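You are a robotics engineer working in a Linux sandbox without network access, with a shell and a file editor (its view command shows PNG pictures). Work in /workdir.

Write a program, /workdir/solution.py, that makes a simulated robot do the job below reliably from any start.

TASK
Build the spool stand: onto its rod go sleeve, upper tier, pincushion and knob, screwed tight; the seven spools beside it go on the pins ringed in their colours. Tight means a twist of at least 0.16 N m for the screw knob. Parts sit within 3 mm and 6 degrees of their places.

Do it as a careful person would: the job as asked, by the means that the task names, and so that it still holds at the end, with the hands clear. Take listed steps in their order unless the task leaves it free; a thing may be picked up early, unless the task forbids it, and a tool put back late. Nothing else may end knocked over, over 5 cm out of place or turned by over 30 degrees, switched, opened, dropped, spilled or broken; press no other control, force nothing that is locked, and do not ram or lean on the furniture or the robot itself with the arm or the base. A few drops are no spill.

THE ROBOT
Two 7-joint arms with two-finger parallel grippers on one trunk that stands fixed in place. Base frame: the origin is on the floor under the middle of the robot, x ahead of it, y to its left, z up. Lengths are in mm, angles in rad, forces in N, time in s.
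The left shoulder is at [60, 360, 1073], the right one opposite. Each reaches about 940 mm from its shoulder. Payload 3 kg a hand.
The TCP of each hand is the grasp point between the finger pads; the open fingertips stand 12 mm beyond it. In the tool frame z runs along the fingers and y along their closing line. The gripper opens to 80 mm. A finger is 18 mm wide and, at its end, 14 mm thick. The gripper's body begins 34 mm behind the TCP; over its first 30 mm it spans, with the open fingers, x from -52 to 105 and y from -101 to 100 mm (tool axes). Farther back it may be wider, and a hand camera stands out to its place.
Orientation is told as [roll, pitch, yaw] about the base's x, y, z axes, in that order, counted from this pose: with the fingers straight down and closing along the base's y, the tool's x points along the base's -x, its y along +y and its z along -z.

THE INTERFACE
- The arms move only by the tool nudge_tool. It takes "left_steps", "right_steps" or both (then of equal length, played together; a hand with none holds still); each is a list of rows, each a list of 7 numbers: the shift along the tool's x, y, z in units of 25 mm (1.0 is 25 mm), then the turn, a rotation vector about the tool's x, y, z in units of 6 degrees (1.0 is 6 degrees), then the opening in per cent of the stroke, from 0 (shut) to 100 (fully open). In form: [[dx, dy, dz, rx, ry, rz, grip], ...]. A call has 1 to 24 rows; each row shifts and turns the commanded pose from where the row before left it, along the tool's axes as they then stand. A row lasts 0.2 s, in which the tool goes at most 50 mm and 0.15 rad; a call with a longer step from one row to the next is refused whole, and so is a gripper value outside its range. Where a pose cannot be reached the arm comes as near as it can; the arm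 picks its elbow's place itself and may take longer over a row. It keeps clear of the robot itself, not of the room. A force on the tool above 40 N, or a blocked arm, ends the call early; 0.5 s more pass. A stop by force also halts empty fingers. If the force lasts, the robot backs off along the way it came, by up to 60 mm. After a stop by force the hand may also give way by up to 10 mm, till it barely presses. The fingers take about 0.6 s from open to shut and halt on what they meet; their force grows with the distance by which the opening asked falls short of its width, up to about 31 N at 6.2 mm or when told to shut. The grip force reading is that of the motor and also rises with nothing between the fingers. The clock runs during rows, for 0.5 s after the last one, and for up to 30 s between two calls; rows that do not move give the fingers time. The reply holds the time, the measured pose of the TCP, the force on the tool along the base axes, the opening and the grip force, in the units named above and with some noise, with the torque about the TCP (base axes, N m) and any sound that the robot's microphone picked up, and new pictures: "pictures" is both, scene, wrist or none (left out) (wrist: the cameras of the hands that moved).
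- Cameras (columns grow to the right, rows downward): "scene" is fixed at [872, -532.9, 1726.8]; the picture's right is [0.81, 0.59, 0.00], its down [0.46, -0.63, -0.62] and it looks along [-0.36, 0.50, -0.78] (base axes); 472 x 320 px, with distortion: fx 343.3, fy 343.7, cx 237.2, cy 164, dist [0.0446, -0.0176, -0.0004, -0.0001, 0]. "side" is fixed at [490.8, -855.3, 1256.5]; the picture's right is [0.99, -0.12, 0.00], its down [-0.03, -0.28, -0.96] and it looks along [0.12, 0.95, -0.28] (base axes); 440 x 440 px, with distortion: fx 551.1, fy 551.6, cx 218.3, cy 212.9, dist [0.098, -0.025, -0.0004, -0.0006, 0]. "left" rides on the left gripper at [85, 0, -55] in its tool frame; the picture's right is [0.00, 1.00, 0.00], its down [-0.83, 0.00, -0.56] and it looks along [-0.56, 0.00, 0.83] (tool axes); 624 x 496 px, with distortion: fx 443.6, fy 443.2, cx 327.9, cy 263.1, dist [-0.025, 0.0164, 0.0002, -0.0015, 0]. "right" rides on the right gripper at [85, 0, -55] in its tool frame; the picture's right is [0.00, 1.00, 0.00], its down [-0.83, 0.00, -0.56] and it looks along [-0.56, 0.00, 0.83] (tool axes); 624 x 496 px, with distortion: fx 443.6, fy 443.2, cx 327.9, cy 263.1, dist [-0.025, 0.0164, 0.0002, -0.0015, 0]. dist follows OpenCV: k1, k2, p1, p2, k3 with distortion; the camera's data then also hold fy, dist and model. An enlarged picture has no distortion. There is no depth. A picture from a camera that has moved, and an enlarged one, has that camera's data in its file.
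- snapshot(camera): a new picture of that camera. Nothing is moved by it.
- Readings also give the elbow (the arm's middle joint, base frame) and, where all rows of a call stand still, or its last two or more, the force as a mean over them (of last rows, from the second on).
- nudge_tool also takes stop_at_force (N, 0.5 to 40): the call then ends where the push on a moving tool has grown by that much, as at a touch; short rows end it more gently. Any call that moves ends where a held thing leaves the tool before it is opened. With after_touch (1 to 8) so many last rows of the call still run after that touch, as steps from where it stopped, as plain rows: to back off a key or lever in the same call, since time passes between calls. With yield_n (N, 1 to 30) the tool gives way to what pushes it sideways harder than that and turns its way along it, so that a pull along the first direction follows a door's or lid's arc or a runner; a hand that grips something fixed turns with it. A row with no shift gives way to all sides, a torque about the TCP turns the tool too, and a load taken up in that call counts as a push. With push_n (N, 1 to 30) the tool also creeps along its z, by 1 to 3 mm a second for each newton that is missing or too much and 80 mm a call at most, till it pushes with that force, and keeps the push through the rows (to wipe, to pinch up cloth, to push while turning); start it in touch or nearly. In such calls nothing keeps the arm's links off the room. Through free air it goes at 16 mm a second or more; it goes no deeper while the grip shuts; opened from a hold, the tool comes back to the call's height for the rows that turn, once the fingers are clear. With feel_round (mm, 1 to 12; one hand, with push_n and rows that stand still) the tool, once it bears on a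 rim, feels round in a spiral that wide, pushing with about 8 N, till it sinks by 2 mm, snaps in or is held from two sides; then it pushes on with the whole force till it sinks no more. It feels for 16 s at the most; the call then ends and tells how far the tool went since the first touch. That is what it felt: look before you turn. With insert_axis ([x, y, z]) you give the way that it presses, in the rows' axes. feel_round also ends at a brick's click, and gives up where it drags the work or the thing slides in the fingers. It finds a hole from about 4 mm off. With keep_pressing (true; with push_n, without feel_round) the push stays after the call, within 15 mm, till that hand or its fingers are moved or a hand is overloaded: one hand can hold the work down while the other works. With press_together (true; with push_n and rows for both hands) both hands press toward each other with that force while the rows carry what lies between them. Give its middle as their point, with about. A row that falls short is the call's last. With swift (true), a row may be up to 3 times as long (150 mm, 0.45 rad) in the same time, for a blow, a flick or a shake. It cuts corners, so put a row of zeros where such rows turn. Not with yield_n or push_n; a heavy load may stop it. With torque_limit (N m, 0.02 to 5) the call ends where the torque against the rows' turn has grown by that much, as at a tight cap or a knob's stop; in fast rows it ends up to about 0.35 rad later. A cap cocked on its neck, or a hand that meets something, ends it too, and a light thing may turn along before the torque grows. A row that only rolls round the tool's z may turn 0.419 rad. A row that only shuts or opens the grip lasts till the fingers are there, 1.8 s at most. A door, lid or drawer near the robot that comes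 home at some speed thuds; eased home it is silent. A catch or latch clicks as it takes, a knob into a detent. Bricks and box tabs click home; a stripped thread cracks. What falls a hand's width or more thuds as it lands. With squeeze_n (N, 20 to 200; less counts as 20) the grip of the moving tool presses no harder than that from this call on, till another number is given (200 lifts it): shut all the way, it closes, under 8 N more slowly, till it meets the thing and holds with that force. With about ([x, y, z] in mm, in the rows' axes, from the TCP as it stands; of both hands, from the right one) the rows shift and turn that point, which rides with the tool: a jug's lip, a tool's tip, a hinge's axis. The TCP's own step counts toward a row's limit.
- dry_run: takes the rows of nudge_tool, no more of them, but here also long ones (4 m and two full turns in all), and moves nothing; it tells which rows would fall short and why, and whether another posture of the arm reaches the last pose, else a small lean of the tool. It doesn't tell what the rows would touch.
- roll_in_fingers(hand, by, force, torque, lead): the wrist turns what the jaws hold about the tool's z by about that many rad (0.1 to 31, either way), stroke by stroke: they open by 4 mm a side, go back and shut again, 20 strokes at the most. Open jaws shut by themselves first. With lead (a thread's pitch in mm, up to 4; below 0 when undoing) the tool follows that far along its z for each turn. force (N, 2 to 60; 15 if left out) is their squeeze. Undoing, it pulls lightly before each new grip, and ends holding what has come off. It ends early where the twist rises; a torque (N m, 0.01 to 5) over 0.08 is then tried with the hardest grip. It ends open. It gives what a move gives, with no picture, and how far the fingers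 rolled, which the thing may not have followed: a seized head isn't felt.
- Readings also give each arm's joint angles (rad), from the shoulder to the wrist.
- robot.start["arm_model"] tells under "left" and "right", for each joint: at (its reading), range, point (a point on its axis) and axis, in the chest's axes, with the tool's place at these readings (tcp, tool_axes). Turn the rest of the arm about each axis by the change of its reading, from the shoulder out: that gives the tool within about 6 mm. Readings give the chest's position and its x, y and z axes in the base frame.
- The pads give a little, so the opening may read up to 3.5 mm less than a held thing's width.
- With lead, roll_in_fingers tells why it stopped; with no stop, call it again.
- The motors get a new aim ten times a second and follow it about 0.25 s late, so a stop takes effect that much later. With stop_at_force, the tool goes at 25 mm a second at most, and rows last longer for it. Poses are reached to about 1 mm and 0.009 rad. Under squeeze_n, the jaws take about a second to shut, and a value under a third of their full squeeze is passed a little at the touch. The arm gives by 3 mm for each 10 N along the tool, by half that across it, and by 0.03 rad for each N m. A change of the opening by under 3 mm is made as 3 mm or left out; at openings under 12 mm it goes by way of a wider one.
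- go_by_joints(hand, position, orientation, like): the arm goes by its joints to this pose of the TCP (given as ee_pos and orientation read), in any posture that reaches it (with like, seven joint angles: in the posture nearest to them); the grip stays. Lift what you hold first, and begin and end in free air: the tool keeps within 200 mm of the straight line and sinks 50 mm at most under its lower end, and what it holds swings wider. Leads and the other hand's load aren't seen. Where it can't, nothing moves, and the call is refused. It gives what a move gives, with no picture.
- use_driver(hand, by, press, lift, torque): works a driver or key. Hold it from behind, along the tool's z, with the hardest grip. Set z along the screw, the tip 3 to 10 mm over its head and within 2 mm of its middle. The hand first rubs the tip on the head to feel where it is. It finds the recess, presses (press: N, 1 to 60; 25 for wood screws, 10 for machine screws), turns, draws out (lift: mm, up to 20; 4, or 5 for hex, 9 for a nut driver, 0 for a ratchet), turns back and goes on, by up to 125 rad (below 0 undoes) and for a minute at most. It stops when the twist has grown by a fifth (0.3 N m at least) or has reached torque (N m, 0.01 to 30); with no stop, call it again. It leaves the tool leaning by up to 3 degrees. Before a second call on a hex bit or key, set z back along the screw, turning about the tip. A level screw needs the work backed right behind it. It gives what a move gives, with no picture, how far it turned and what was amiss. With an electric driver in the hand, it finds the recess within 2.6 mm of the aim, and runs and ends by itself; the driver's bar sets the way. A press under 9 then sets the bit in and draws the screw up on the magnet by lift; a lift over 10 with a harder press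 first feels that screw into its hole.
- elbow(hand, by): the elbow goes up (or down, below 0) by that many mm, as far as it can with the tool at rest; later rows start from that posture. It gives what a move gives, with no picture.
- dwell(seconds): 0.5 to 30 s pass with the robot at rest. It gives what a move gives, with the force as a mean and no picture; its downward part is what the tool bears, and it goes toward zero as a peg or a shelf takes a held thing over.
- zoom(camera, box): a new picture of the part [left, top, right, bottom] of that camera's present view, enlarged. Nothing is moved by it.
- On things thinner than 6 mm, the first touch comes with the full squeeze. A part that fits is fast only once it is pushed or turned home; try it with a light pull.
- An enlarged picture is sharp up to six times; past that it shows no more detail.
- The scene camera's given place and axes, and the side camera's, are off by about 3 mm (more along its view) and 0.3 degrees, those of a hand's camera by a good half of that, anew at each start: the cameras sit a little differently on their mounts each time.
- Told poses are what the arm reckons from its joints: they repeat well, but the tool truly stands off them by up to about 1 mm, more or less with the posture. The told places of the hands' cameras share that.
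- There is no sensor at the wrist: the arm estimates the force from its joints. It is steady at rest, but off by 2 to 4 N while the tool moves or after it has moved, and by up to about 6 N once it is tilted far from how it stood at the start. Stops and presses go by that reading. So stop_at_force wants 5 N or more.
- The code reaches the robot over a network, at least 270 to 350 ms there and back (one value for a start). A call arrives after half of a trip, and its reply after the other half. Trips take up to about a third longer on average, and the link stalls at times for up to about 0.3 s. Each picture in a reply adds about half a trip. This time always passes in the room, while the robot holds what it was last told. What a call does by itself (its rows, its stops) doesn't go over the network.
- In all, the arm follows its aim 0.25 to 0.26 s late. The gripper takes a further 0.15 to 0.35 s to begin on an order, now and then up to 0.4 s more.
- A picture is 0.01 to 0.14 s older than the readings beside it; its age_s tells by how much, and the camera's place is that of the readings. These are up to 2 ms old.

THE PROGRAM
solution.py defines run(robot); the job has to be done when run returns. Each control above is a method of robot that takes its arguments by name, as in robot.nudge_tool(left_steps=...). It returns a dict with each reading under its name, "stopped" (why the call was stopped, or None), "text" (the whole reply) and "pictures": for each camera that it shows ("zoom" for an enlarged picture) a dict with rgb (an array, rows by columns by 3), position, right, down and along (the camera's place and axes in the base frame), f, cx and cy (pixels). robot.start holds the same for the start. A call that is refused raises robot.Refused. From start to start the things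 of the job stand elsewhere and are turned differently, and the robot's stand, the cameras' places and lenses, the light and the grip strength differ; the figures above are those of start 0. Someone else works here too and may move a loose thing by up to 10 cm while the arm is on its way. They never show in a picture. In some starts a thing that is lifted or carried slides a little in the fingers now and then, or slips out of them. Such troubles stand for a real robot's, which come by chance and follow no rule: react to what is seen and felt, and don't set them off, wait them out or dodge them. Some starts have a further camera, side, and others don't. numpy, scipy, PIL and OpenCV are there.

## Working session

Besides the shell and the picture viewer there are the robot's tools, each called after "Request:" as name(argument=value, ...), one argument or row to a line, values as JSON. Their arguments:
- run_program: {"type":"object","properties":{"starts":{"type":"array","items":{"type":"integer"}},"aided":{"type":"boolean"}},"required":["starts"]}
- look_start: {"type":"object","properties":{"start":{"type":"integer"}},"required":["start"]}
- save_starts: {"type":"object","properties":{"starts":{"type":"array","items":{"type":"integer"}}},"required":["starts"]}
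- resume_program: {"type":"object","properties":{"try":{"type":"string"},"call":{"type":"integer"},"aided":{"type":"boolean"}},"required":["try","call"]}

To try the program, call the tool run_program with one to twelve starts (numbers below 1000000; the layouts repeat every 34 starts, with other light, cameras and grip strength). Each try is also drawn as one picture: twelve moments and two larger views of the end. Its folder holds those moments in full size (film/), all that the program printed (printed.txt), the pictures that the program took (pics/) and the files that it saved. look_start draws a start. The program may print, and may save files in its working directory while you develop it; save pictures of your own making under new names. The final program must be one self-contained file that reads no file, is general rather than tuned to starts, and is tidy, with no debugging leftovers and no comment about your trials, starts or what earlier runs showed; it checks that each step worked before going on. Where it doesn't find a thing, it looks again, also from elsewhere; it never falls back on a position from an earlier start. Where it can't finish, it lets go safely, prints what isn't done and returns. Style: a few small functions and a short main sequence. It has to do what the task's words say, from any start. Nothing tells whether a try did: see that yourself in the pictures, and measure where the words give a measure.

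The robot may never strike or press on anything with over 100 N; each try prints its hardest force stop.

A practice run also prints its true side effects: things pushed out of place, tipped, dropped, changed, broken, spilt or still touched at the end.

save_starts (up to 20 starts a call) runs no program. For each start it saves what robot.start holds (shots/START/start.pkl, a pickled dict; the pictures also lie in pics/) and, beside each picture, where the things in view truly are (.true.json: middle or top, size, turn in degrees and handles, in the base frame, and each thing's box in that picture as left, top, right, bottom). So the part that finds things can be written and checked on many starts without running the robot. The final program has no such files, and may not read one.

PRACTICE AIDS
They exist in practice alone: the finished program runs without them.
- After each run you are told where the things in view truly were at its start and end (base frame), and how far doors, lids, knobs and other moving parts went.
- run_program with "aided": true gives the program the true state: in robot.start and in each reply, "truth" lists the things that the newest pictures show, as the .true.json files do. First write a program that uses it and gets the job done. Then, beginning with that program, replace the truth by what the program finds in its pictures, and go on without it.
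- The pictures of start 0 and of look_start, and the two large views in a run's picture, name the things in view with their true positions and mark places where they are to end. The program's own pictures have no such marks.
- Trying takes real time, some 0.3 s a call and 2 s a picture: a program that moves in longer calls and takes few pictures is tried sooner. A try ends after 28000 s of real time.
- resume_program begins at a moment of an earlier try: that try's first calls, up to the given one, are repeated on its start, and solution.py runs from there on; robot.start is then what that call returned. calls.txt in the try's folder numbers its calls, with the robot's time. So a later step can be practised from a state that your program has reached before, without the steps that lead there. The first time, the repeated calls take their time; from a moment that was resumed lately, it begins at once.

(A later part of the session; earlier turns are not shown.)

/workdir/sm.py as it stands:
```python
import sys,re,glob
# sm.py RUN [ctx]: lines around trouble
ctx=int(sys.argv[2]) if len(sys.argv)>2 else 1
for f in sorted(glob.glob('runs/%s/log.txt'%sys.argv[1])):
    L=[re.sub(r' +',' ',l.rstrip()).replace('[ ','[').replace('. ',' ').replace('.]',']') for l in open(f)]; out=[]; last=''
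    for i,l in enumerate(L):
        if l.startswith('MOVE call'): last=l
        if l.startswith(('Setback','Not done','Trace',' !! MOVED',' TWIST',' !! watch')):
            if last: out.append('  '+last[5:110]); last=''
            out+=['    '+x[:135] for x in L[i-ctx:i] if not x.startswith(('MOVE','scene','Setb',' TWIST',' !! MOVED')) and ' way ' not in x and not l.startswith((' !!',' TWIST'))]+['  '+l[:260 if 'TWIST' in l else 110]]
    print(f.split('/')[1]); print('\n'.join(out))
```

Request:
run_program(
  starts=[13,16,3,7,15,17,18,19,20,21,22,31],
  aided=true,
)

```text
start 13: the program ran to its end; ended at 1634 s after 600 calls; force stops 0; side effects: none; picture: runs/019_start13/film.png
truly, at the start (base frame, mm): spool stand base middle [712.0, -193.0, 996.0], turned 83.0 degrees; brass sleeve middle [653.0, -345.0, 937.0], turned -83.0 degrees; upper tier middle [703.0, -458.0, 940.0], turned 42.0 degrees; pincushion middle [572.0, -193.0, 921.0], turned 111.0 degrees; red cotton spool middle [569.0, 14.0, 932.0], turned 154.0 degrees; blue cotton spool middle [727.0, -83.0, 932.0], turned -179.0 degrees; yellow cotton spool middle [577.0, 153.0, 932.0], turned -144.0 degrees; white cotton spool middle [767.0, 38.0, 932.0], turned 81.0 degrees; green cotton spool middle [686.0, 154.0, 932.0], turned -64.0 degrees; orange cotton spool middle [668.0, -44.0, 932.0], turned -165.0 degrees; purple cotton spool middle [695.0, 24.0, 932.0], turned -83.0 degrees; screw knob middle [574.0, -264.0, 919.0], turned 40.0 degrees; bobbin winder crank middle [825.0, 180.0, 961.0], turned to 0.0 degrees (shut 0.0, open 360.0); winder bobbin cup middle [895.0, 145.0, 958.0], turned to 0.0 degrees (shut 0.0, open 360.0); vacuum pump knob middle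 [920.0, -70.0, 1103.0], slid to -0.0 (shut 0.0, open 42.0)
truly, at the end (base frame, mm): spool stand base middle [712.0, -193.0, 996.0], turned 83.0 degrees; brass sleeve middle [712.0, -192.0, 961.0], turned -8.0 degrees; upper tier middle [703.0, -458.0, 940.0], turned 42.0 degrees; pincushion middle [572.0, -193.0, 921.0], turned 111.0 degrees; red cotton spool middle [569.0, 14.0, 932.0], turned 154.0 degrees; blue cotton spool middle [738.0, -96.0, 925.0], turned -141.0 degrees; yellow cotton spool middle [741.0, -230.0, 956.0], turned -93.0 degrees; white cotton spool middle [749.0, -164.0, 956.0], turned -9.0 degrees; green cotton spool middle [686.0, 154.0, 932.0], turned -64.0 degrees; orange cotton spool middle [668.0, -44.0, 932.0], turned -165.0 degrees; purple cotton spool middle [695.0, 24.0, 932.0], turned -83.0 degrees; screw knob middle [574.0, -264.0, 919.0], turned 40.0 degrees
truly, parts that move: bobbin winder crank turns from 0 (shut) to 360 (open) degrees: 0 at the start, 0 to 0 on the way, 0 at the end; winder bobbin cup turns from 0 (shut) to 360 (open) degrees: 0 at the start, 0 to 0 on the way, 0 at the end; vacuum pump knob slides from 0 (shut) to 42 (open) mm: -0 at the start, -0 to -0 on the way, -0 at the end; vacuum treat jar lid turns from 0 (shut) to 100 (open) degrees: -0 at the start, -0 to -0 on the way, -0 at the end; vacuum release button slides from 0 (shut) to 3 (open) mm: -0 at the start, -0 to -0 on the way, -0 at the end; tester contact slides from 0 (shut) to 22 (open) mm: -0 at the start, -0 to -0 on the way, -0 at the end
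Setback dev drop sleeve
Setback: the sleeve is not in the fingers
Setback dev drop blue spool
Setback: the blue spool is not in the fingers
Setback: stopped in row 7 (left hand): the held thing left the tool; the commanded pose is now the measured on
Setback: the left arm was held up on its way
Setback: the left arm was held up on its way
Setback: the left arm was held up on its way
Setback: the left arm was held up on its way
Setback: the left arm was held up on its way
Setback: the left arm was held up on its way
Setback: the left arm was held up on its way
Not done: the tier is not mounted; the pincushion is not mounted; the red spool is not mounted; the orange spo
END calls 600 time 1633.8 cpu 722

start 16: the program ran to its end; ended at 1291 s after 498 calls; force stops 0; side effects: none; picture: runs/019_start16/film.png
truly, at the start (base frame, mm): spool stand base middle [750.0, -34.0, 996.0], turned -87.0 degrees; brass sleeve middle [725.0, -375.0, 937.0], turned 16.0 degrees; upper tier middle [771.0, -208.0, 940.0], turned -106.0 degrees; pincushion middle [629.0, -158.0, 921.0], turned -140.0 degrees; red cotton spool middle [703.0, 189.0, 932.0], turned 162.0 degrees; blue cotton spool middle [766.0, 134.0, 932.0], turned -174.0 degrees; yellow cotton spool middle [767.0, 187.0, 932.0], turned 77.0 degrees; white cotton spool middle [834.0, 241.0, 932.0], turned -34.0 degrees; green cotton spool middle [816.0, 355.0, 932.0], turned -133.0 degrees; orange cotton spool middle [633.0, 66.0, 932.0], turned -156.0 degrees; purple cotton spool middle [726.0, 260.0, 932.0], turned -24.0 degrees; screw knob middle [895.0, -67.0, 919.0], turned 168.0 degrees; tester contact middle [910.0, -216.0, 943.0], slid to -0.0 (shut 0.0, open 22.0); cell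 tester middle [930.0, -180.0, 926.0], turned -90.0 degrees; thread reel middle [920.0, -330.0, 936.0], turned -90.0 degrees
truly, at the end (base frame, mm): spool stand base middle [677.0, 10.0, 996.0], turned -111.0 degrees; brass sleeve middle [676.0, 9.0, 961.0], turned 31.0 degrees; upper tier middle [677.0, 10.0, 1018.0], turned -151.0 degrees; pincushion middle [676.0, 9.0, 1059.0], turned -148.0 degrees; red cotton spool middle [696.0, -34.0, 956.0], turned -131.0 degrees; blue cotton spool middle [719.0, 28.0, 956.0], turned -175.0 degrees; yellow cotton spool middle [657.0, 52.0, 956.0], turned 77.0 degrees; white cotton spool middle [634.0, -10.0, 956.0], turned -34.0 degrees; green cotton spool middle [695.0, -23.0, 1018.0], turned -176.0 degrees; orange cotton spool middle [697.0, 42.0, 1018.0], turned -119.0 degrees; purple cotton spool middle [640.0, 10.0, 1018.0], turned -26.0 degrees; screw knob middle [677.0, 10.0, 1080.0], turned 124.0 degrees
truly, parts that move: tester contact slides from 0 (shut) to 22 (open) mm: -0 at the start, -0 to -0 on the way, -0 at the end; bobbin winder crank turns from 0 (shut) to 360 (open) degrees: 0 at the start, 0 to 0 on the way, 0 at the end; vacuum pump knob slides from 0 (shut) to 42 (open) mm: -0 at the start, -0 to -0 on the way, -0 at the end; vacuum treat jar lid turns from 0 (shut) to 100 (open) degrees: -0 at the start, -0 to -0 on the way, -0 at the end; vacuum release button slides from 0 (shut) to 3 (open) mm: -0 at the start, -0 to -0 on the way, -0 at the end; thread drawer slides from 0 (shut) to 361 (open) mm: 0 at the start, 0 to 0 on the way, 0 at the end; winder bobbin cup turns from 0 (shut) to 360 (open) degrees: 0 at the start, 0 to 0 on the way, 0 at the end
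Setback dev shift
Setback dev shift
Setback: the yellow spool seems to have been moved
Setback: the right arm was held up on its way
The stand is built and its knob is tight.
END calls 498 time 1290.6 cpu 106

start 3: the program ran to its end; ended at 1141 s after 425 calls; force stops 0; side effects: none; picture: runs/019_start3/film.png
truly, at the start (base frame, mm): spool stand base middle [606.0, -73.0, 996.0], turned -11.0 degrees; brass sleeve middle [676.0, -219.0, 937.0], turned -9.0 degrees; upper tier middle [721.0, -364.0, 940.0], turned -164.0 degrees; pincushion middle [604.0, -343.0, 921.0], turned -160.0 degrees; red cotton spool middle [584.0, 136.0, 932.0], turned -64.0 degrees; blue cotton spool middle [677.0, 48.0, 932.0], turned -15.0 degrees; yellow cotton spool middle [565.0, 190.0, 932.0], turned -7.0 degrees; white cotton spool middle [805.0, 127.0, 932.0], turned 85.0 degrees; green cotton spool middle [667.0, 209.0, 932.0], turned -33.0 degrees; orange cotton spool middle [600.0, 58.0, 932.0], turned 148.0 degrees; purple cotton spool middle [796.0, 67.0, 932.0], turned -171.0 degrees; screw knob middle [765.0, -78.0, 919.0], turned -104.0 degrees; bobbin winder crank middle [825.0, 280.0, 961.0], turned to 0.0 degrees (shut 0.0, open 360.0); vacuum pump knob middle [920.0, 30.0, 1103.0], slid to -0.0 (shut 0.0, open 42.0); winder bobbin cup middle [895.0, 245.0, 958.0], turned to 0.0 degrees (shut 0.0, open 360.0); vacuum treat jar lid middle [918.0, 30.0, 1035.0], turned to -0.0 degrees (shut 0.0, open 100.0)
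truly, at the end (base frame, mm): spool stand base middle [607.0, -70.0, 996.0], turned -2.0 degrees; brass sleeve middle [608.0, -70.0, 961.0], turned -10.0 degrees; upper tier middle [607.0, -70.0, 1018.0], turned -158.0 degrees; pincushion middle [607.0, -70.0, 1059.0], turned -157.0 degrees; red cotton spool middle [641.0, -38.0, 956.0], turned -61.0 degrees; blue cotton spool middle [576.0, -35.0, 956.0], turned -8.0 degrees; yellow cotton spool middle [574.0, -102.0, 956.0], turned -5.0 degrees; white cotton spool middle [639.0, -104.0, 956.0], turned -10.0 degrees; green cotton spool middle [621.0, -104.0, 1018.0], turned -31.0 degrees; orange cotton spool middle [631.0, -40.0, 1018.0], turned -112.0 degrees; purple cotton spool middle [569.0, -65.0, 1018.0], turned -170.0 degrees; screw knob middle [607.0, -70.0, 1080.0], turned -123.0 degrees
truly, parts that move: bobbin winder crank turns from 0 (shut) to 360 (open) degrees: 0 at the start, 0 to 0 on the way, 0 at the end; vacuum pump knob slides from 0 (shut) to 42 (open) mm: -0 at the start, -0 to -0 on the way, -0 at the end; winder bobbin cup turns from 0 (shut) to 360 (open) degrees: 0 at the start, 0 to 0 on the way, 0 at the end; vacuum treat jar lid turns from 0 (shut) to 100 (open) degrees: -0 at the start, -0 to -0 on the way, -0 at the end; tester contact slides from 0 (shut) to 22 (open) mm: -0 at the start, -0 to -0 on the way, -0 at the end; vacuum release button slides from 0 (shut) to 3 (open) mm: -0 at the start, -0 to -0 on the way, -0 at the end; thread drawer slides from 0 (shut) to 361 (open) mm: 0 at the start, 0 to 0 on the way, 0 at the end
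Setback: the sleeve does not go onto its seat
Setback: the fingers missed the tier
The stand is built and its knob is tight.
END calls 425 time 1140.6 cpu 107

start 7: the program ran to its end; ended at 916 s after 356 calls; force stops 0; side effects: none; picture: runs/019_start7/film.png
truly, at the start (base frame, mm): spool stand base middle [663.0, 26.0, 996.0], turned -160.0 degrees; brass sleeve middle [768.0, -256.0, 937.0], turned -161.0 degrees; upper tier middle [715.0, -135.0, 940.0], turned -90.0 degrees; pincushion middle [598.0, -142.0, 921.0], turned 179.0 degrees; red cotton spool middle [566.0, 148.0, 932.0], turned 173.0 degrees; blue cotton spool middle [672.0, 152.0, 932.0], turned -92.0 degrees; yellow cotton spool middle [606.0, 343.0, 932.0], turned -85.0 degrees; white cotton spool middle [743.0, 183.0, 932.0], turned 153.0 degrees; green cotton spool middle [576.0, 395.0, 932.0], turned 89.0 degrees; orange cotton spool middle [591.0, 235.0, 932.0], turned -15.0 degrees; purple cotton spool middle [678.0, 230.0, 932.0], turned 7.0 degrees; screw knob middle [645.0, -251.0, 919.0], turned -160.0 degrees; bobbin winder crank middle [825.0, 380.0, 961.0], turned to 0.0 degrees (shut 0.0, open 360.0); tester contact middle [860.0, -166.0, 943.0], slid to -0.0 (shut 0.0, open 22.0); cell tester middle [880.0, -130.0, 926.0], turned -90.0 degrees; thread reel middle [870.0, -280.0, 936.0], turned -90.0 degrees
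truly, at the end (base frame, mm): spool stand base middle [663.0, 26.0, 996.0], turned -161.0 degrees; brass sleeve middle [664.0, 26.0, 961.0], turned -117.0 degrees; upper tier middle [663.0, 26.0, 1018.0], turned -151.0 degrees; pincushion middle [663.0, 26.0, 1059.0], turned -145.0 degrees; red cotton spool middle [643.0, -16.0, 956.0], turned -172.0 degrees; blue cotton spool middle [705.0, 6.0, 956.0], turned -33.0 degrees; yellow cotton spool middle [683.0, 68.0, 956.0], turned -102.0 degrees; white cotton spool middle [621.0, 46.0, 956.0], turned 151.0 degrees; green cotton spool middle [681.0, -8.0, 1018.0], turned 60.0 degrees; orange cotton spool middle [683.0, 59.0, 1018.0], turned 28.0 degrees; purple cotton spool middle [625.0, 27.0, 1018.0], turned 6.0 degrees; screw knob middle [663.0, 26.0, 1080.0], turned 179.0 degrees
truly, parts that move: bobbin winder crank turns from 0 (shut) to 360 (open) degrees: 0 at the start, 0 to 0 on the way, 0 at the end; tester contact slides from 0 (shut) to 22 (open) mm: -0 at the start, -0 to -0 on the way, -0 at the end; vacuum pump knob slides from 0 (shut) to 42 (open) mm: -0 at the start, -0 to -0 on the way, -0 at the end; vacuum treat jar lid turns from 0 (shut) to 100 (open) degrees: -0 at the start, -0 to -0 on the way, -0 at the end; winder bobbin cup turns from 0 (shut) to 360 (open) degrees: 0 at the start, 0 to 0 on the way, 0 at the end; vacuum release button slides from 0 (shut) to 3 (open) mm: -0 at the start, -0 to -0 on the way, -0 at the end; thread drawer slides from 0 (shut) to 361 (open) mm: 0 at the start, 0 to 0 on the way, 0 at the end; button drawer slides from 0 (shut) to 361 (open) mm: 0 at the start, 0 to 0 on the way, 0 at the end
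The stand is built and its knob is tight.
END calls 356 time 915.2 cpu 49

start 15: the program ran to its end; ended at 899 s after 339 calls; force stops 0; side effects: none; picture: runs/019_start15/film.png
truly, at the start (base frame, mm): spool stand base middle [638.0, -146.0, 996.0], turned 91.0 degrees; brass sleeve middle [627.0, -267.0, 937.0], turned -92.0 degrees; upper tier middle [731.0, -294.0, 940.0], turned 92.0 degrees; pincushion middle [787.0, -88.0, 921.0], turned 71.0 degrees; red cotton spool middle [609.0, 72.0, 932.0], turned -135.0 degrees; blue cotton spool middle [713.0, -27.0, 932.0], turned -164.0 degrees; yellow cotton spool middle [584.0, 181.0, 932.0], turned -81.0 degrees; white cotton spool middle [785.0, 26.0, 932.0], turned -117.0 degrees; green cotton spool middle [790.0, 94.0, 932.0], turned 114.0 degrees; orange cotton spool middle [645.0, -19.0, 932.0], turned 135.0 degrees; purple cotton spool middle [738.0, 84.0, 932.0], turned 95.0 degrees; screw knob middle [691.0, -439.0, 919.0], turned 152.0 degrees; bobbin winder crank middle [825.0, 230.0, 961.0], turned to 0.0 degrees (shut 0.0, open 360.0); winder bobbin cup middle [895.0, 195.0, 958.0], turned to 0.0 degrees (shut 0.0, open 360.0); tester contact middle [860.0, -316.0, 943.0], slid to -0.0 (shut 0.0, open 22.0); vacuum pump knob middle [920.0, -20.0, 1103.0], slid to -0.0 (shut 0.0, open 42.0)
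truly, at the end (base frame, mm): spool stand base middle [638.0, -146.0, 996.0], turned 91.0 degrees; brass sleeve middle [638.0, -146.0, 961.0], turned -79.0 degrees; upper tier middle [638.0, -146.0, 1018.0], turned 78.0 degrees; pincushion middle [638.0, -146.0, 1059.0], turned 40.0 degrees; red cotton spool middle [605.0, -113.0, 956.0], turned -135.0 degrees; blue cotton spool middle [606.0, -180.0, 956.0], turned 180.0 degrees; yellow cotton spool middle [672.0, -179.0, 956.0], turned 17.0 degrees; white cotton spool middle [670.0, -112.0, 956.0], turned -168.0 degrees; green cotton spool middle [601.0, -139.0, 1018.0], turned 113.0 degrees; orange cotton spool middle [650.0, -182.0, 1018.0], turned 120.0 degrees; purple cotton spool middle [662.0, -118.0, 1018.0], turned -3.0 degrees; screw knob middle [638.0, -146.0, 1080.0], turned 152.0 degrees
truly, parts that move: bobbin winder crank turns from 0 (shut) to 360 (open) degrees: 0 at the start, 0 to 0 on the way, 0 at the end; winder bobbin cup turns from 0 (shut) to 360 (open) degrees: 0 at the start, 0 to 0 on the way, 0 at the end; tester contact slides from 0 (shut) to 22 (open) mm: -0 at the start, -0 to -0 on the way, -0 at the end; vacuum pump knob slides from 0 (shut) to 42 (open) mm: -0 at the start, -0 to -0 on the way, -0 at the end; vacuum release button slides from 0 (shut) to 3 (open) mm: -0 at the start, -0 to -0 on the way, -0 at the end; vacuum treat jar lid turns from 0 (shut) to 100 (open) degrees: -0 at the start, -0 to -0 on the way, -0 at the end; thread drawer slides from 0 (shut) to 361 (open) mm: 0 at the start, 0 to 0 on the way, 0 at the end
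The stand is built and its knob is tight.
END calls 339 time 898.4 cpu 46

start 17: the program ran to its end; ended at 1071 s after 421 calls; force stops 0; side effects: none; picture: runs/019_start17/film.png
truly, at the start (base frame, mm): spool stand base middle [667.0, -54.0, 996.0], turned -83.0 degrees; brass sleeve middle [791.0, -367.0, 937.0], turned -62.0 degrees; upper tier middle [734.0, -210.0, 940.0], turned -87.0 degrees; pincushion middle [673.0, -430.0, 921.0], turned 75.0 degrees; red cotton spool middle [601.0, 116.0, 932.0], turned 148.0 degrees; blue cotton spool middle [783.0, 17.0, 932.0], turned 142.0 degrees; yellow cotton spool middle [553.0, 240.0, 932.0], turned -140.0 degrees; white cotton spool middle [781.0, 137.0, 932.0], turned -175.0 degrees; green cotton spool middle [724.0, 252.0, 932.0], turned 162.0 degrees; orange cotton spool middle [551.0, 27.0, 932.0], turned -62.0 degrees; purple cotton spool middle [673.0, 148.0, 932.0], turned -178.0 degrees; screw knob middle [595.0, -200.0, 919.0], turned 113.0 degrees; bobbin winder crank middle [825.0, 280.0, 961.0], turned to 0.0 degrees (shut 0.0, open 360.0); vacuum pump knob middle [920.0, 30.0, 1103.0], slid to -0.0 (shut 0.0, open 42.0); vacuum treat jar lid middle [918.0, 30.0, 1035.0], turned to -0.0 degrees (shut 0.0, open 100.0)
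truly, at the end (base frame, mm): spool stand base middle [667.0, -54.0, 996.0], turned -87.0 degrees; brass sleeve middle [667.0, -54.0, 961.0], turned -48.0 degrees; upper tier middle [667.0, -53.0, 1018.0], turned -149.0 degrees; pincushion middle [667.0, -54.0, 1059.0], turned 74.0 degrees; red cotton spool middle [701.0, -85.0, 956.0], turned -122.0 degrees; blue cotton spool middle [698.0, -19.0, 956.0], turned 57.0 degrees; yellow cotton spool middle [632.0, -23.0, 956.0], turned -144.0 degrees; white cotton spool middle [636.0, -88.0, 956.0], turned -177.0 degrees; green cotton spool middle [686.0, -86.0, 1018.0], turned -163.0 degrees; orange cotton spool middle [686.0, -20.0, 1018.0], turned -12.0 degrees; purple cotton spool middle [629.0, -54.0, 1018.0], turned 179.0 degrees; screw knob middle [667.0, -54.0, 1080.0], turned 103.0 degrees
truly, parts that move: bobbin winder crank turns from 0 (shut) to 360 (open) degrees: 0 at the start, 0 to 0 on the way, 0 at the end; vacuum pump knob slides from 0 (shut) to 42 (open) mm: -0 at the start, -0 to -0 on the way, -0 at the end; vacuum treat jar lid turns from 0 (shut) to 100 (open) degrees: -0 at the start, -0 to -0 on the way, -0 at the end; winder bobbin cup turns from 0 (shut) to 360 (open) degrees: 0 at the start, 0 to 0 on the way, 0 at the end; vacuum release button slides from 0 (shut) to 3 (open) mm: -0 at the start, -0 to -0 on the way, -0 at the end; tester contact slides from 0 (shut) to 22 (open) mm: -0 at the start, -0 to -0 on the way, -0 at the end; stud press lever turns from 0 (shut) to 42 (open) degrees: -0 at the start, -0 to -0 on the way, -0 at the end; thread drawer slides from 0 (shut) to 361 (open) mm: 0 at the start, 0 to 0 on the way, 0 at the end
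Setback: stopped in row 7 (right hand): the held thing left the tool; the commanded pose is now the measured o
The stand is built and its knob is tight.
END calls 421 time 1070.1 cpu 74

start 18: the program ran to its end; ended at 1099 s after 391 calls; force stops 0; side effects: none; picture: runs/019_start18/film.png
truly, at the start (base frame, mm): spool stand base middle [745.0, -84.0, 996.0], turned -178.0 degrees; brass sleeve middle [665.0, -336.0, 937.0], turned -133.0 degrees; upper tier middle [782.0, -284.0, 940.0], turned 29.0 degrees; pincushion middle [654.0, -263.0, 921.0], turned 151.0 degrees; red cotton spool middle [689.0, 161.0, 932.0], turned -44.0 degrees; blue cotton spool middle [833.0, 31.0, 932.0], turned 174.0 degrees; yellow cotton spool middle [604.0, 196.0, 932.0], turned -10.0 degrees; white cotton spool middle [800.0, 164.0, 932.0], turned 58.0 degrees; green cotton spool middle [711.0, 304.0, 932.0], turned 18.0 degrees; orange cotton spool middle [663.0, 36.0, 932.0], turned -147.0 degrees; purple cotton spool middle [717.0, 104.0, 932.0], turned 0.0 degrees; screw knob middle [647.0, -188.0, 919.0], turned 78.0 degrees; bobbin winder crank middle [875.0, 280.0, 961.0], turned to 0.0 degrees (shut 0.0, open 360.0); winder bobbin cup middle [945.0, 245.0, 958.0], turned to 0.0 degrees (shut 0.0, open 360.0)
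truly, at the end (base frame, mm): spool stand base middle [743.0, -86.0, 996.0], turned 179.0 degrees; brass sleeve middle [743.0, -86.0, 961.0], turned -137.0 degrees; upper tier middle [742.0, -87.0, 1018.0], turned -33.0 degrees; pincushion middle [743.0, -87.0, 1059.0], turned 147.0 degrees; red cotton spool middle [709.0, -119.0, 956.0], turned -40.0 degrees; blue cotton spool middle [775.0, -121.0, 956.0], turned -91.0 degrees; yellow cotton spool middle [776.0, -55.0, 956.0], turned -21.0 degrees; white cotton spool middle [710.0, -53.0, 956.0], turned 54.0 degrees; green cotton spool middle [763.0, -55.0, 1018.0], turned 17.0 degrees; orange cotton spool middle [704.0, -85.0, 1018.0], turned -150.0 degrees; purple cotton spool middle [759.0, -121.0, 1018.0], turned 94.0 degrees; screw knob middle [743.0, -86.0, 1080.0], turned 68.0 degrees
truly, parts that move: bobbin winder crank turns from 0 (shut) to 360 (open) degrees: 0 at the start, 0 to 0 on the way, 0 at the end; winder bobbin cup turns from 0 (shut) to 360 (open) degrees: 0 at the start, 0 to 0 on the way, 0 at the end; vacuum pump knob slides from 0 (shut) to 42 (open) mm: -0 at the start, -0 to -0 on the way, -0 at the end; vacuum treat jar lid turns from 0 (shut) to 100 (open) degrees: -0 at the start, -0 to -0 on the way, -0 at the end; vacuum release button slides from 0 (shut) to 3 (open) mm: -0 at the start, -0 to -0 on the way, -0 at the end; tester contact slides from 0 (shut) to 22 (open) mm: -0 at the start, -0 to -0 on the way, -0 at the end; thread drawer slides from 0 (shut) to 361 (open) mm: 0 at the start, 0 to 0 on the way, 0 at the end; button drawer slides from 0 (shut) to 361 (open) mm: 0 at the start, 0 to 0 on the way, 0 at the end
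Setback: the green spool is not where it was
The stand is built and its knob is tight.
END calls 391 time 1098.1 cpu 99

start 19: the program ran to its end; ended at 926 s after 342 calls; force stops 0; side effects: none; picture: runs/019_start19/film.png
truly, at the start (base frame, mm): spool stand base middle [733.0, 23.0, 996.0], turned -89.0 degrees; brass sleeve middle [861.0, -30.0, 937.0], turned -39.0 degrees; upper tier middle [741.0, -128.0, 940.0], turned -98.0 degrees; pincushion middle [647.0, -260.0, 921.0], turned 9.0 degrees; red cotton spool middle [658.0, 237.0, 932.0], turned 174.0 degrees; blue cotton spool middle [716.0, 155.0, 932.0], turned 119.0 degrees; yellow cotton spool middle [602.0, 211.0, 932.0], turned -74.0 degrees; white cotton spool middle [808.0, 157.0, 932.0], turned 132.0 degrees; green cotton spool middle [832.0, 240.0, 932.0], turned 64.0 degrees; orange cotton spool middle [612.0, 148.0, 932.0], turned 124.0 degrees; purple cotton spool middle [722.0, 250.0, 932.0], turned -166.0 degrees; screw knob middle [641.0, -102.0, 919.0], turned -170.0 degrees; tester contact middle [910.0, -166.0, 943.0], slid to -0.0 (shut 0.0, open 22.0)
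truly, at the end (base frame, mm): spool stand base middle [733.0, 23.0, 996.0], turned -90.0 degrees; brass sleeve middle [733.0, 23.0, 961.0], turned -40.0 degrees; upper tier middle [732.0, 23.0, 1018.0], turned -144.0 degrees; pincushion middle [732.0, 23.0, 1059.0], turned 14.0 degrees; red cotton spool middle [765.0, -11.0, 956.0], turned -126.0 degrees; blue cotton spool middle [765.0, 56.0, 956.0], turned 119.0 degrees; yellow cotton spool middle [700.0, 55.0, 956.0], turned -52.0 degrees; white cotton spool middle [700.0, -11.0, 956.0], turned 123.0 degrees; green cotton spool middle [754.0, -8.0, 1018.0], turned 24.0 degrees; orange cotton spool middle [748.0, 58.0, 1018.0], turned -177.0 degrees; purple cotton spool middle [694.0, 19.0, 1018.0], turned -167.0 degrees; screw knob middle [733.0, 23.0, 1080.0], turned -171.0 degrees
truly, parts that move: tester contact slides from 0 (shut) to 22 (open) mm: -0 at the start, -0 to -0 on the way, -0 at the end; bobbin winder crank turns from 0 (shut) to 360 (open) degrees: 0 at the start, 0 to 0 on the way, 0 at the end; vacuum pump knob slides from 0 (shut) to 42 (open) mm: -0 at the start, -0 to -0 on the way, -0 at the end; vacuum treat jar lid turns from 0 (shut) to 100 (open) degrees: -0 at the start, -0 to -0 on the way, -0 at the end; vacuum release button slides from 0 (shut) to 3 (open) mm: -0 at the start, -0 to -0 on the way, -0 at the end; stud press lever turns from 0 (shut) to 42 (open) degrees: -0 at the start, -0 to -0 on the way, -0 at the end; thread drawer slides from 0 (shut) to 361 (open) mm: 0 at the start, 0 to 0 on the way, 0 at the end; winder bobbin cup turns from 0 (shut) to 360 (open) degrees: 0 at the start, 0 to 0 on the way, 0 at the end
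The stand is built and its knob is tight.
END calls 342 time 925.3 cpu 47

start 20: the program ran to its end; ended at 1176 s after 425 calls; force stops 0; side effects: none; picture: runs/019_start20/film.png
truly, at the start (base frame, mm): spool stand base middle [725.0, -122.0, 996.0], turned -2.0 degrees; brass sleeve middle [864.0, -186.0, 937.0], turned 5.0 degrees; upper tier middle [746.0, -272.0, 940.0], turned -84.0 degrees; pincushion middle [627.0, -295.0, 921.0], turned -92.0 degrees; red cotton spool middle [637.0, 82.0, 932.0], turned 168.0 degrees; blue cotton spool middle [852.0, -129.0, 932.0], turned 20.0 degrees; yellow cotton spool middle [800.0, 244.0, 932.0], turned 135.0 degrees; white cotton spool middle [801.0, 88.0, 932.0], turned 86.0 degrees; green cotton spool middle [908.0, 95.0, 932.0], turned 130.0 degrees; orange cotton spool middle [654.0, 12.0, 932.0], turned 158.0 degrees; purple cotton spool middle [742.0, 32.0, 932.0], turned 94.0 degrees; screw knob middle [731.0, -395.0, 919.0], turned 75.0 degrees; bobbin winder crank middle [875.0, 230.0, 961.0], turned to 0.0 degrees (shut 0.0, open 360.0)
truly, at the end (base frame, mm): spool stand base middle [721.0, -139.0, 996.0], turned -23.0 degrees; brass sleeve middle [721.0, -139.0, 961.0], turned 37.0 degrees; upper tier middle [721.0, -140.0, 1018.0], turned 180.0 degrees; pincushion middle [721.0, -140.0, 1059.0], turned -114.0 degrees; red cotton spool middle [764.0, -121.0, 956.0], turned 69.0 degrees; blue cotton spool middle [704.0, -96.0, 956.0], turned -54.0 degrees; yellow cotton spool middle [678.0, -157.0, 956.0], turned 114.0 degrees; white cotton spool middle [739.0, -182.0, 956.0], turned 156.0 degrees; green cotton spool middle [721.0, -177.0, 1018.0], turned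 20.0 degrees; orange cotton spool middle [754.0, -122.0, 1018.0], turned -163.0 degrees; purple cotton spool middle [689.0, -121.0, 1018.0], turned 96.0 degrees; screw knob middle [721.0, -139.0, 1080.0], turned 54.0 degrees
truly, parts that move: bobbin winder crank turns from 0 (shut) to 360 (open) degrees: 0 at the start, 0 to 0 on the way, 0 at the end; vacuum pump knob slides from 0 (shut) to 42 (open) mm: -0 at the start, -0 to -0 on the way, -0 at the end; vacuum treat jar lid turns from 0 (shut) to 100 (open) degrees: -0 at the start, -0 to -0 on the way, -0 at the end; winder bobbin cup turns from 0 (shut) to 360 (open) degrees: 0 at the start, 0 to 0 on the way, 0 at the end; vacuum release button slides from 0 (shut) to 3 (open) mm: -0 at the start, -0 to -0 on the way, -0 at the end; tester contact slides from 0 (shut) to 22 (open) mm: -0 at the start, -0 to -0 on the way, -0 at the end; thread drawer slides from 0 (shut) to 361 (open) mm: 0 at the start, 0 to 0 on the way, 0 at the end
Setback: the base seems to have been moved
The stand is built and its knob is tight.
END calls 425 time 1145.6 cpu 108

start 21: the program ran to its end; ended at 1180 s after 462 calls; force stops 0; side effects: none; picture: runs/019_start21/film.png
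truly, at the start (base frame, mm): spool stand base middle [504.0, 408.0, 996.0], turned 125.0 degrees; brass sleeve middle [409.0, 476.0, 937.0], turned 25.0 degrees; upper tier middle [639.0, 313.0, 940.0], turned -48.0 degrees; pincushion middle [698.0, 171.0, 921.0], turned 5.0 degrees; red cotton spool middle [383.0, 513.0, 932.0], turned 144.0 degrees; blue cotton spool middle [575.0, 593.0, 932.0], turned 53.0 degrees; yellow cotton spool middle [304.0, 528.0, 932.0], turned -64.0 degrees; white cotton spool middle [512.0, 579.0, 932.0], turned 57.0 degrees; green cotton spool middle [252.0, 691.0, 932.0], turned -55.0 degrees; orange cotton spool middle [339.0, 468.0, 932.0], turned 83.0 degrees; purple cotton spool middle [407.0, 611.0, 932.0], turned -67.0 degrees; screw knob middle [713.0, 395.0, 919.0], turned -21.0 degrees; vacuum pump knob middle [629.0, 672.0, 1103.0], slid to -0.0 (shut 0.0, open 42.0); vacuum treat jar lid middle [628.0, 671.0, 1035.0], turned to -0.0 degrees (shut 0.0, open 100.0); vacuum release button middle [656.0, 645.0, 1035.0], slid to -0.0 (shut 0.0, open 3.0); vacuum treat jar middle [634.0, 677.0, 969.0], turned -45.0 degrees
truly, at the end (base frame, mm): spool stand base middle [504.0, 408.0, 996.0], turned 125.0 degrees; brass sleeve middle [504.0, 408.0, 961.0], turned 32.0 degrees; upper tier middle [639.0, 313.0, 940.0], turned -48.0 degrees; pincushion middle [698.0, 171.0, 921.0], turned 5.0 degrees; red cotton spool middle [458.0, 416.0, 956.0], turned -35.0 degrees; blue cotton spool middle [776.0, 85.0, 932.0], turned 54.0 degrees; yellow cotton spool middle [551.0, 400.0, 956.0], turned -76.0 degrees; white cotton spool middle [513.0, 454.0, 956.0], turned 56.0 degrees; green cotton spool middle [252.0, 691.0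, 932.0], turned -55.0 degrees; orange cotton spool middle [339.0, 468.0, 932.0], turned 83.0 degrees; purple cotton spool middle [407.0, 611.0, 932.0], turned -67.0 degrees; screw knob middle [713.0, 395.0, 919.0], turned -21.0 degrees
truly, parts that move: vacuum pump knob slides from 0 (shut) to 42 (open) mm: -0 at the start, -0 to -0 on the way, -0 at the end; vacuum treat jar lid turns from 0 (shut) to 100 (open) degrees: -0 at the start, -0 to -0 on the way, -0 at the end; vacuum release button slides from 0 (shut) to 3 (open) mm: -0 at the start, -0 to -0 on the way, -0 at the end; bobbin winder crank turns from 0 (shut) to 360 (open) degrees: 0 at the start, 0 to 0 on the way, 0 at the end; winder bobbin cup turns from 0 (shut) to 360 (open) degrees: 0 at the start, 0 to 0 on the way, 0 at the end; tester contact slides from 0 (shut) to 22 (open) mm: -0 at the start, -0 to -0 on the way, -0 at the end
Setback: the yellow spool is not where it was
Setback: the left arm was held up on its way
Setback: the right arm was held up on its way
Setback: the left arm was held up on its way
Setback: the right arm was held up on its way
Setback: the left arm was held up on its way
Setback: the right arm was held up on its way
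Setback: the left arm was held up on its way
Setback: the right arm was held up on its way
Setback: the left arm was held up on its way
Not done: the tier is not mounted; the pincushion is not mounted; the orange spool is not mounted; the green s
END calls 462 time 1179.7 cpu 192

start 22: the program ran to its end; ended at 1550 s after 578 calls; force stops 0; side effects: none; picture: runs/019_start22/film.png
truly, at the start (base frame, mm): spool stand base middle [780.0, -133.0, 996.0], turned -171.0 degrees; brass sleeve middle [676.0, -331.0, 937.0], turned -91.0 degrees; upper tier middle [765.0, -285.0, 940.0], turned -90.0 degrees; pincushion middle [639.0, -161.0, 921.0], turned -3.0 degrees; red cotton spool middle [645.0, 56.0, 932.0], turned 88.0 degrees; blue cotton spool middle [642.0, -86.0, 932.0], turned 171.0 degrees; yellow cotton spool middle [619.0, 188.0, 932.0], turned -108.0 degrees; white cotton spool middle [740.0, 10.0, 932.0], turned 19.0 degrees; green cotton spool middle [878.0, 113.0, 932.0], turned -85.0 degrees; orange cotton spool middle [680.0, -15.0, 932.0], turned 179.0 degrees; purple cotton spool middle [769.0, 94.0, 932.0], turned 173.0 degrees; screw knob middle [770.0, -433.0, 919.0], turned -2.0 degrees; bobbin winder crank middle [875.0, 230.0, 961.0], turned to 0.0 degrees (shut 0.0, open 360.0); tester contact middle [910.0, -316.0, 943.0], slid to -0.0 (shut 0.0, open 22.0); winder bobbin cup middle [945.0, 195.0, 958.0], turned to 0.0 degrees (shut 0.0, open 360.0); vacuum pump knob middle [970.0, -20.0, 1103.0], slid to -0.0 (shut 0.0, open 42.0)
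truly, at the end (base frame, mm): spool stand base middle [780.0, -133.0, 996.0], turned -171.0 degrees; brass sleeve middle [780.0, -133.0, 961.0], turned -98.0 degrees; upper tier middle [779.0, -133.0, 1018.0], turned -157.0 degrees; pincushion middle [780.0, -134.0, 1059.0], turned -4.0 degrees; red cotton spool middle [752.0, -171.0, 956.0], turned 94.0 degrees; blue cotton spool middle [818.0, -162.0, 956.0], turned -92.0 degrees; yellow cotton spool middle [807.0, -96.0, 956.0], turned -13.0 degrees; white cotton spool middle [742.0, -106.0, 956.0], turned 11.0 degrees; green cotton spool middle [794.0, -167.0, 1018.0], turned -104.0 degrees; orange cotton spool middle [801.0, -103.0, 1018.0], turned -178.0 degrees; purple cotton spool middle [741.0, -128.0, 1018.0], turned 173.0 degrees; screw knob middle [780.0, -133.0, 1080.0], turned -18.0 degrees
truly, parts that move: bobbin winder crank turns from 0 (shut) to 360 (open) degrees: 0 at the start, 0 to 0 on the way, 0 at the end; tester contact slides from 0 (shut) to 22 (open) mm: -0 at the start, -0 to -0 on the way, -0 at the end; winder bobbin cup turns from 0 (shut) to 360 (open) degrees: 0 at the start, 0 to 0 on the way, 0 at the end; vacuum pump knob slides from 0 (shut) to 42 (open) mm: -0 at the start, -0 to -0 on the way, -0 at the end; vacuum treat jar lid turns from 0 (shut) to 100 (open) degrees: -0 at the start, -0 to -0 on the way, -0 at the end; vacuum release button slides from 0 (shut) to 3 (open) mm: -0 at the start, -0 to -0 on the way, -0 at the end; thread drawer slides from 0 (shut) to 361 (open) mm: 0 at the start, 0 to 0 on the way, 0 at the end; button drawer slides from 0 (shut) to 361 (open) mm: 0 at the start, 0 to 0 on the way, 0 at the end
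Setback: the right arm was held up on its way
Setback: the right arm was held up on its way
Setback: the right arm was held up on its way
Setback: the orange spool is not where it was
The stand is built and its knob is tight.
END calls 578 time 1549.0 cpu 200

start 31: the program ran to its end; ended at 2128 s after 847 calls; force stops 1, the hardest at 40 N; side effects: none; picture: runs/019_start31/film.png
truly, at the start (base frame, mm): spool stand base middle [792.0, -84.0, 996.0], turned 160.0 degrees; brass sleeve middle [698.0, -416.0, 937.0], turned 6.0 degrees; upper tier middle [746.0, -258.0, 940.0], turned -96.0 degrees; pincushion middle [630.0, -281.0, 921.0], turned 140.0 degrees; red cotton spool middle [636.0, 162.0, 932.0], turned -4.0 degrees; blue cotton spool middle [768.0, 66.0, 932.0], turned 86.0 degrees; yellow cotton spool middle [743.0, 267.0, 932.0], turned -141.0 degrees; white cotton spool middle [789.0, 134.0, 932.0], turned -24.0 degrees; green cotton spool middle [846.0, 204.0, 932.0], turned -13.0 degrees; orange cotton spool middle [622.0, -110.0, 932.0], turned -76.0 degrees; purple cotton spool middle [637.0, -1.0, 932.0], turned -126.0 degrees; screw knob middle [787.0, -358.0, 919.0], turned -46.0 degrees; bobbin winder crank middle [875.0, 230.0, 961.0], turned to 0.0 degrees (shut 0.0, open 360.0)
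truly, at the end (base frame, mm): spool stand base middle [751.0, -80.0, 996.0], turned -179.0 degrees; brass sleeve middle [751.0, -81.0, 961.0], turned 4.0 degrees; upper tier middle [751.0, -80.0, 1018.0], turned -153.0 degrees; pincushion middle [752.0, -81.0, 1059.0], turned 139.0 degrees; red cotton spool middle [719.0, -114.0, 956.0], turned 0.0 degrees; blue cotton spool middle [784.0, -114.0, 956.0], turned 176.0 degrees; yellow cotton spool middle [784.0, -46.0, 956.0], turned -124.0 degrees; white cotton spool middle [717.0, -47.0, 956.0], turned -23.0 degrees; green cotton spool middle [768.0, -113.0, 1018.0], turned -92.0 degrees; orange cotton spool middle [771.0, -49.0, 1018.0], turned -151.0 degrees; purple cotton spool middle [713.0, -79.0, 1018.0], turned -126.0 degrees; screw knob middle [729.0, -348.0, 919.0], turned -45.0 degrees
truly, parts that move: bobbin winder crank turns from 0 (shut) to 360 (open) degrees: 0 at the start, 0 to 0 on the way, 0 at the end; vacuum pump knob slides from 0 (shut) to 42 (open) mm: -0 at the start, -0 to -0 on the way, -0 at the end; vacuum treat jar lid turns from 0 (shut) to 100 (open) degrees: -0 at the start, -0 to -0 on the way, -0 at the end; vacuum release button slides from 0 (shut) to 3 (open) mm: -0 at the start, -0 to -0 on the way, -0 at the end; tester contact slides from 0 (shut) to 22 (open) mm: -0 at the start, -0 to -0 on the way, -0 at the end; winder bobbin cup turns from 0 (shut) to 360 (open) degrees: 0 at the start, 0 to 0 on the way, 0 at the end; thread drawer slides from 0 (shut) to 361 (open) mm: 0 at the start, 0 to 0 on the way, 0 at the end
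Setback: stopped in row 9 (left hand): the held thing left the tool; the commanded pose is now the measured on
Setback: the knob sits askew in the fingers
Setback: the knob sits askew in the fingers
Setback: the knob sits askew in the fingers
Setback: the knob sits askew in the fingers
Setback: the knob sits askew in the fingers
Setback: the knob sits askew in the fingers
Setback: the knob sits askew in the fingers
Setback: the knob sits askew in the fingers
Setback: the knob sits askew in the fingers
Not done: the knob is not mounted; the knob is not known to be tight
END calls 847 time 2127.9 cpu 558
```

```bash
cd /workdir; python sm.py '019_start13' 2 | cut -c1-170; python sm.py '019_start21' 2 | cut -c1-170 | head -24;  python sm.py '019_start22' 1 | cut -c1-170; python sm.py '019_start16' 1 | cut -c1-170
```

```text
019_start13
  call 34 sleeve seat right take [648 -347 956 -150 -70] leave [709 -196 980 -120 -70] cost 10
     39 106s sight sleeve at [653 -345.1 910 ] d [-0.4 -0.9 0 ] tilt 0.0 share 0.83 err [-0 -0.1 0 ] truetilt 0
  Setback dev drop sleeve
  Setback: the sleeve is not in the fingers
  call 118 yellow spool seat right take [578 153 947 30 10] leave [742 -229 971 82 10] cost 2
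   !! MOVED sleeve [713.0, -189.0, 1121.0] -> [712.0, -192.0, 961.0] tilt 180 call 143
  call 174 blue spool seat right take [727 -82 947 -52 10] leave [675 -222 971 -8 10] cost 1
     179 435s sight blue spool at [726.4 -83.1 910 ] d [-0.6 -1.1 0 ] tilt 0.0 share 0.82 err [-0.6 -0.1 0.5] truetilt 0
  Setback dev drop blue spool
  Setback: the blue spool is not in the fingers
  call 221 blue spool seat left take [726 -81 932 -53 20] leave [670 -222 972 -165 -70] cost 6
  Setback: stopped in row 7 (left hand): the held thing left the tool; the commanded pose is now the measured on
  call 268 blue spool seat left take [718 -86 932 -50 20] leave [670 -222 972 -165 -70] cost 11
  Setback: the left arm was held up on its way
  call 318 blue spool seat left take [719 -86 932 -50 20] leave [670 -222 972 -165 -70] cost 11
  Setback: the left arm was held up on its way
  call 372 blue spool seat left take [721 -85 932 -50 20] leave [670 -222 972 -165 -70] cost 10
  Setback: the left arm was held up on its way
  call 422 blue spool seat left take [720 -87 932 -50 20] leave [670 -222 972 -165 -70] cost 12
  Setback: the left arm was held up on its way
  call 476 blue spool seat left take [722 -85 932 -51 20] leave [670 -222 972 -165 -70] cost 10
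  Setback: the left arm was held up on its way
  call 526 blue spool seat left take [725 -83 932 -51 20] leave [670 -222 972 -165 -70] cost 8
  Setback: the left arm was held up on its way
  call 580 blue spool seat left take [727 -83 932 -51 20] leave [670 -222 972 -165 -70] cost 8
  Setback: the left arm was held up on its way
  Not done: the tier is not mounted; the pincushion is not mounted; the red spool is not mounted; the orange spo
019_start21
  call 164 yellow spool seat left take [306 535 947 -105 40] leave [555 403 971 -150 40] cost 4
   !! watch 169 [('purple spool', 0.62)]
  Setback: the yellow spool is not where it was
  Setback: the left arm was held up on its way
  call 238 red spool seat left take [383 514 947 -142 10] leave [458 416 971 38 10] cost 6
   !! watch 243 [('purple spool', 0.59)]
   !! watch 248 [('purple spool', 0.6)]
  call 266 blue spool seat right take [777 82 947 0 30] leave [496 361 971 52 30] cost 2
  Setback: the right arm was held up on its way
  Setback: the left arm was held up on its way
  call 323 blue spool seat right take [777 84 947 0 30] leave [496 362 971 45 30] cost 2
  Setback: the right arm was held up on its way
  Setback: the left arm was held up on its way
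  call 380 blue spool seat right take [777 84 947 22 30] leave [496 362 971 45 30] cost 2
  Setback: the right arm was held up on its way
  Setback: the left arm was held up on its way
  call 436 blue spool seat right take [777 84 947 0 30] leave [496 362 971 45 30] cost 2
  Setback: the right arm was held up on its way
  Setback: the left arm was held up on its way
  Not done: the tier is not mounted; the pincushion is not mounted; the orange spool is not mounted; the green s
019_start22
  call 94 yellow spool seat right take [615 191 947 150 -50] leave [803 -92 971 142 -50] cost 16
  Setback: the right arm was held up on its way
  call 150 yellow spool seat right take [616 192 947 150 -50] leave [804 -93 971 142 -50] cost 16
  Setback: the right arm was held up on its way
  call 202 yellow spool seat right take [616 193 947 150 -50] leave [804 -93 971 142 -50] cost 16
  Setback: the right arm was held up on its way
  call 416 orange spool seat right take [681 -16 947 0 10] leave [802 -102 1033 52 10] cost 13
  Setback: the orange spool is not where it was
  call 534 knob seat right take [770 -434 927 0 0] leave [781 -135 1087 0 0] cost 8
   TWIST True 30:0.05 30:0.09 27:0.25 23:0.12 20:0.45 16:0.14 12:0.08 9:0.09 5:0.15 2:0.26 -2:0.34 -5:0.44 -6:0.07
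019_start16
    trim 0.0
  Setback dev shift
  call 34 orange spool PARK right take [633 67 947 0 0] leave [659 -277 947 0 0] cost 2
  Setback dev shift
  call 105 blue spool seat left take [767 135 947 -82 10] leave [719 29 971 -105 10] cost 2
   !! watch 108 [('yellow spool', 0.47), ('white spool', 0.53)]
  Setback: the yellow spool seems to have been moved
  call 146 knob PARK right take [890 -66 930 0 35] leave [628 232 930 0 35] cost 12
  Setback: the right arm was held up on its way
  call 196 blue spool seat left take [767 135 947 -105 10] leave [720 30 971 -105 10] cost 2
   !! watch 199 [('yellow spool', 0.51), ('white spool', 0.52)]
   !! watch 201 [('white spool', 0.59)]
  call 248 yellow spool seat left take [767 188 947 -15 10] leave [657 52 971 -15 10] cost 1
   !! watch 251 [('white spool', 0.56)]
   !! watch 253 [('white spool', 0.54)]
   !! watch 258 [('white spool', 0.55)]
  call 331 orange spool seat right take [659 -277 947 30 0] leave [697 42 1033 60 0] cost 1
   !! watch 355 [('base', 0.62)]
  call 458 knob seat right take [658 -199 927 0 0] leave [676 9 1087 0 0] cost 5
   TWIST True 30:0.03 30:0.05 27:0.07 23:0.24 20:0.19 16:0.19 13:0.32 9:0.27 7:-0.16S 7:-0.26S 7:-0.18
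```

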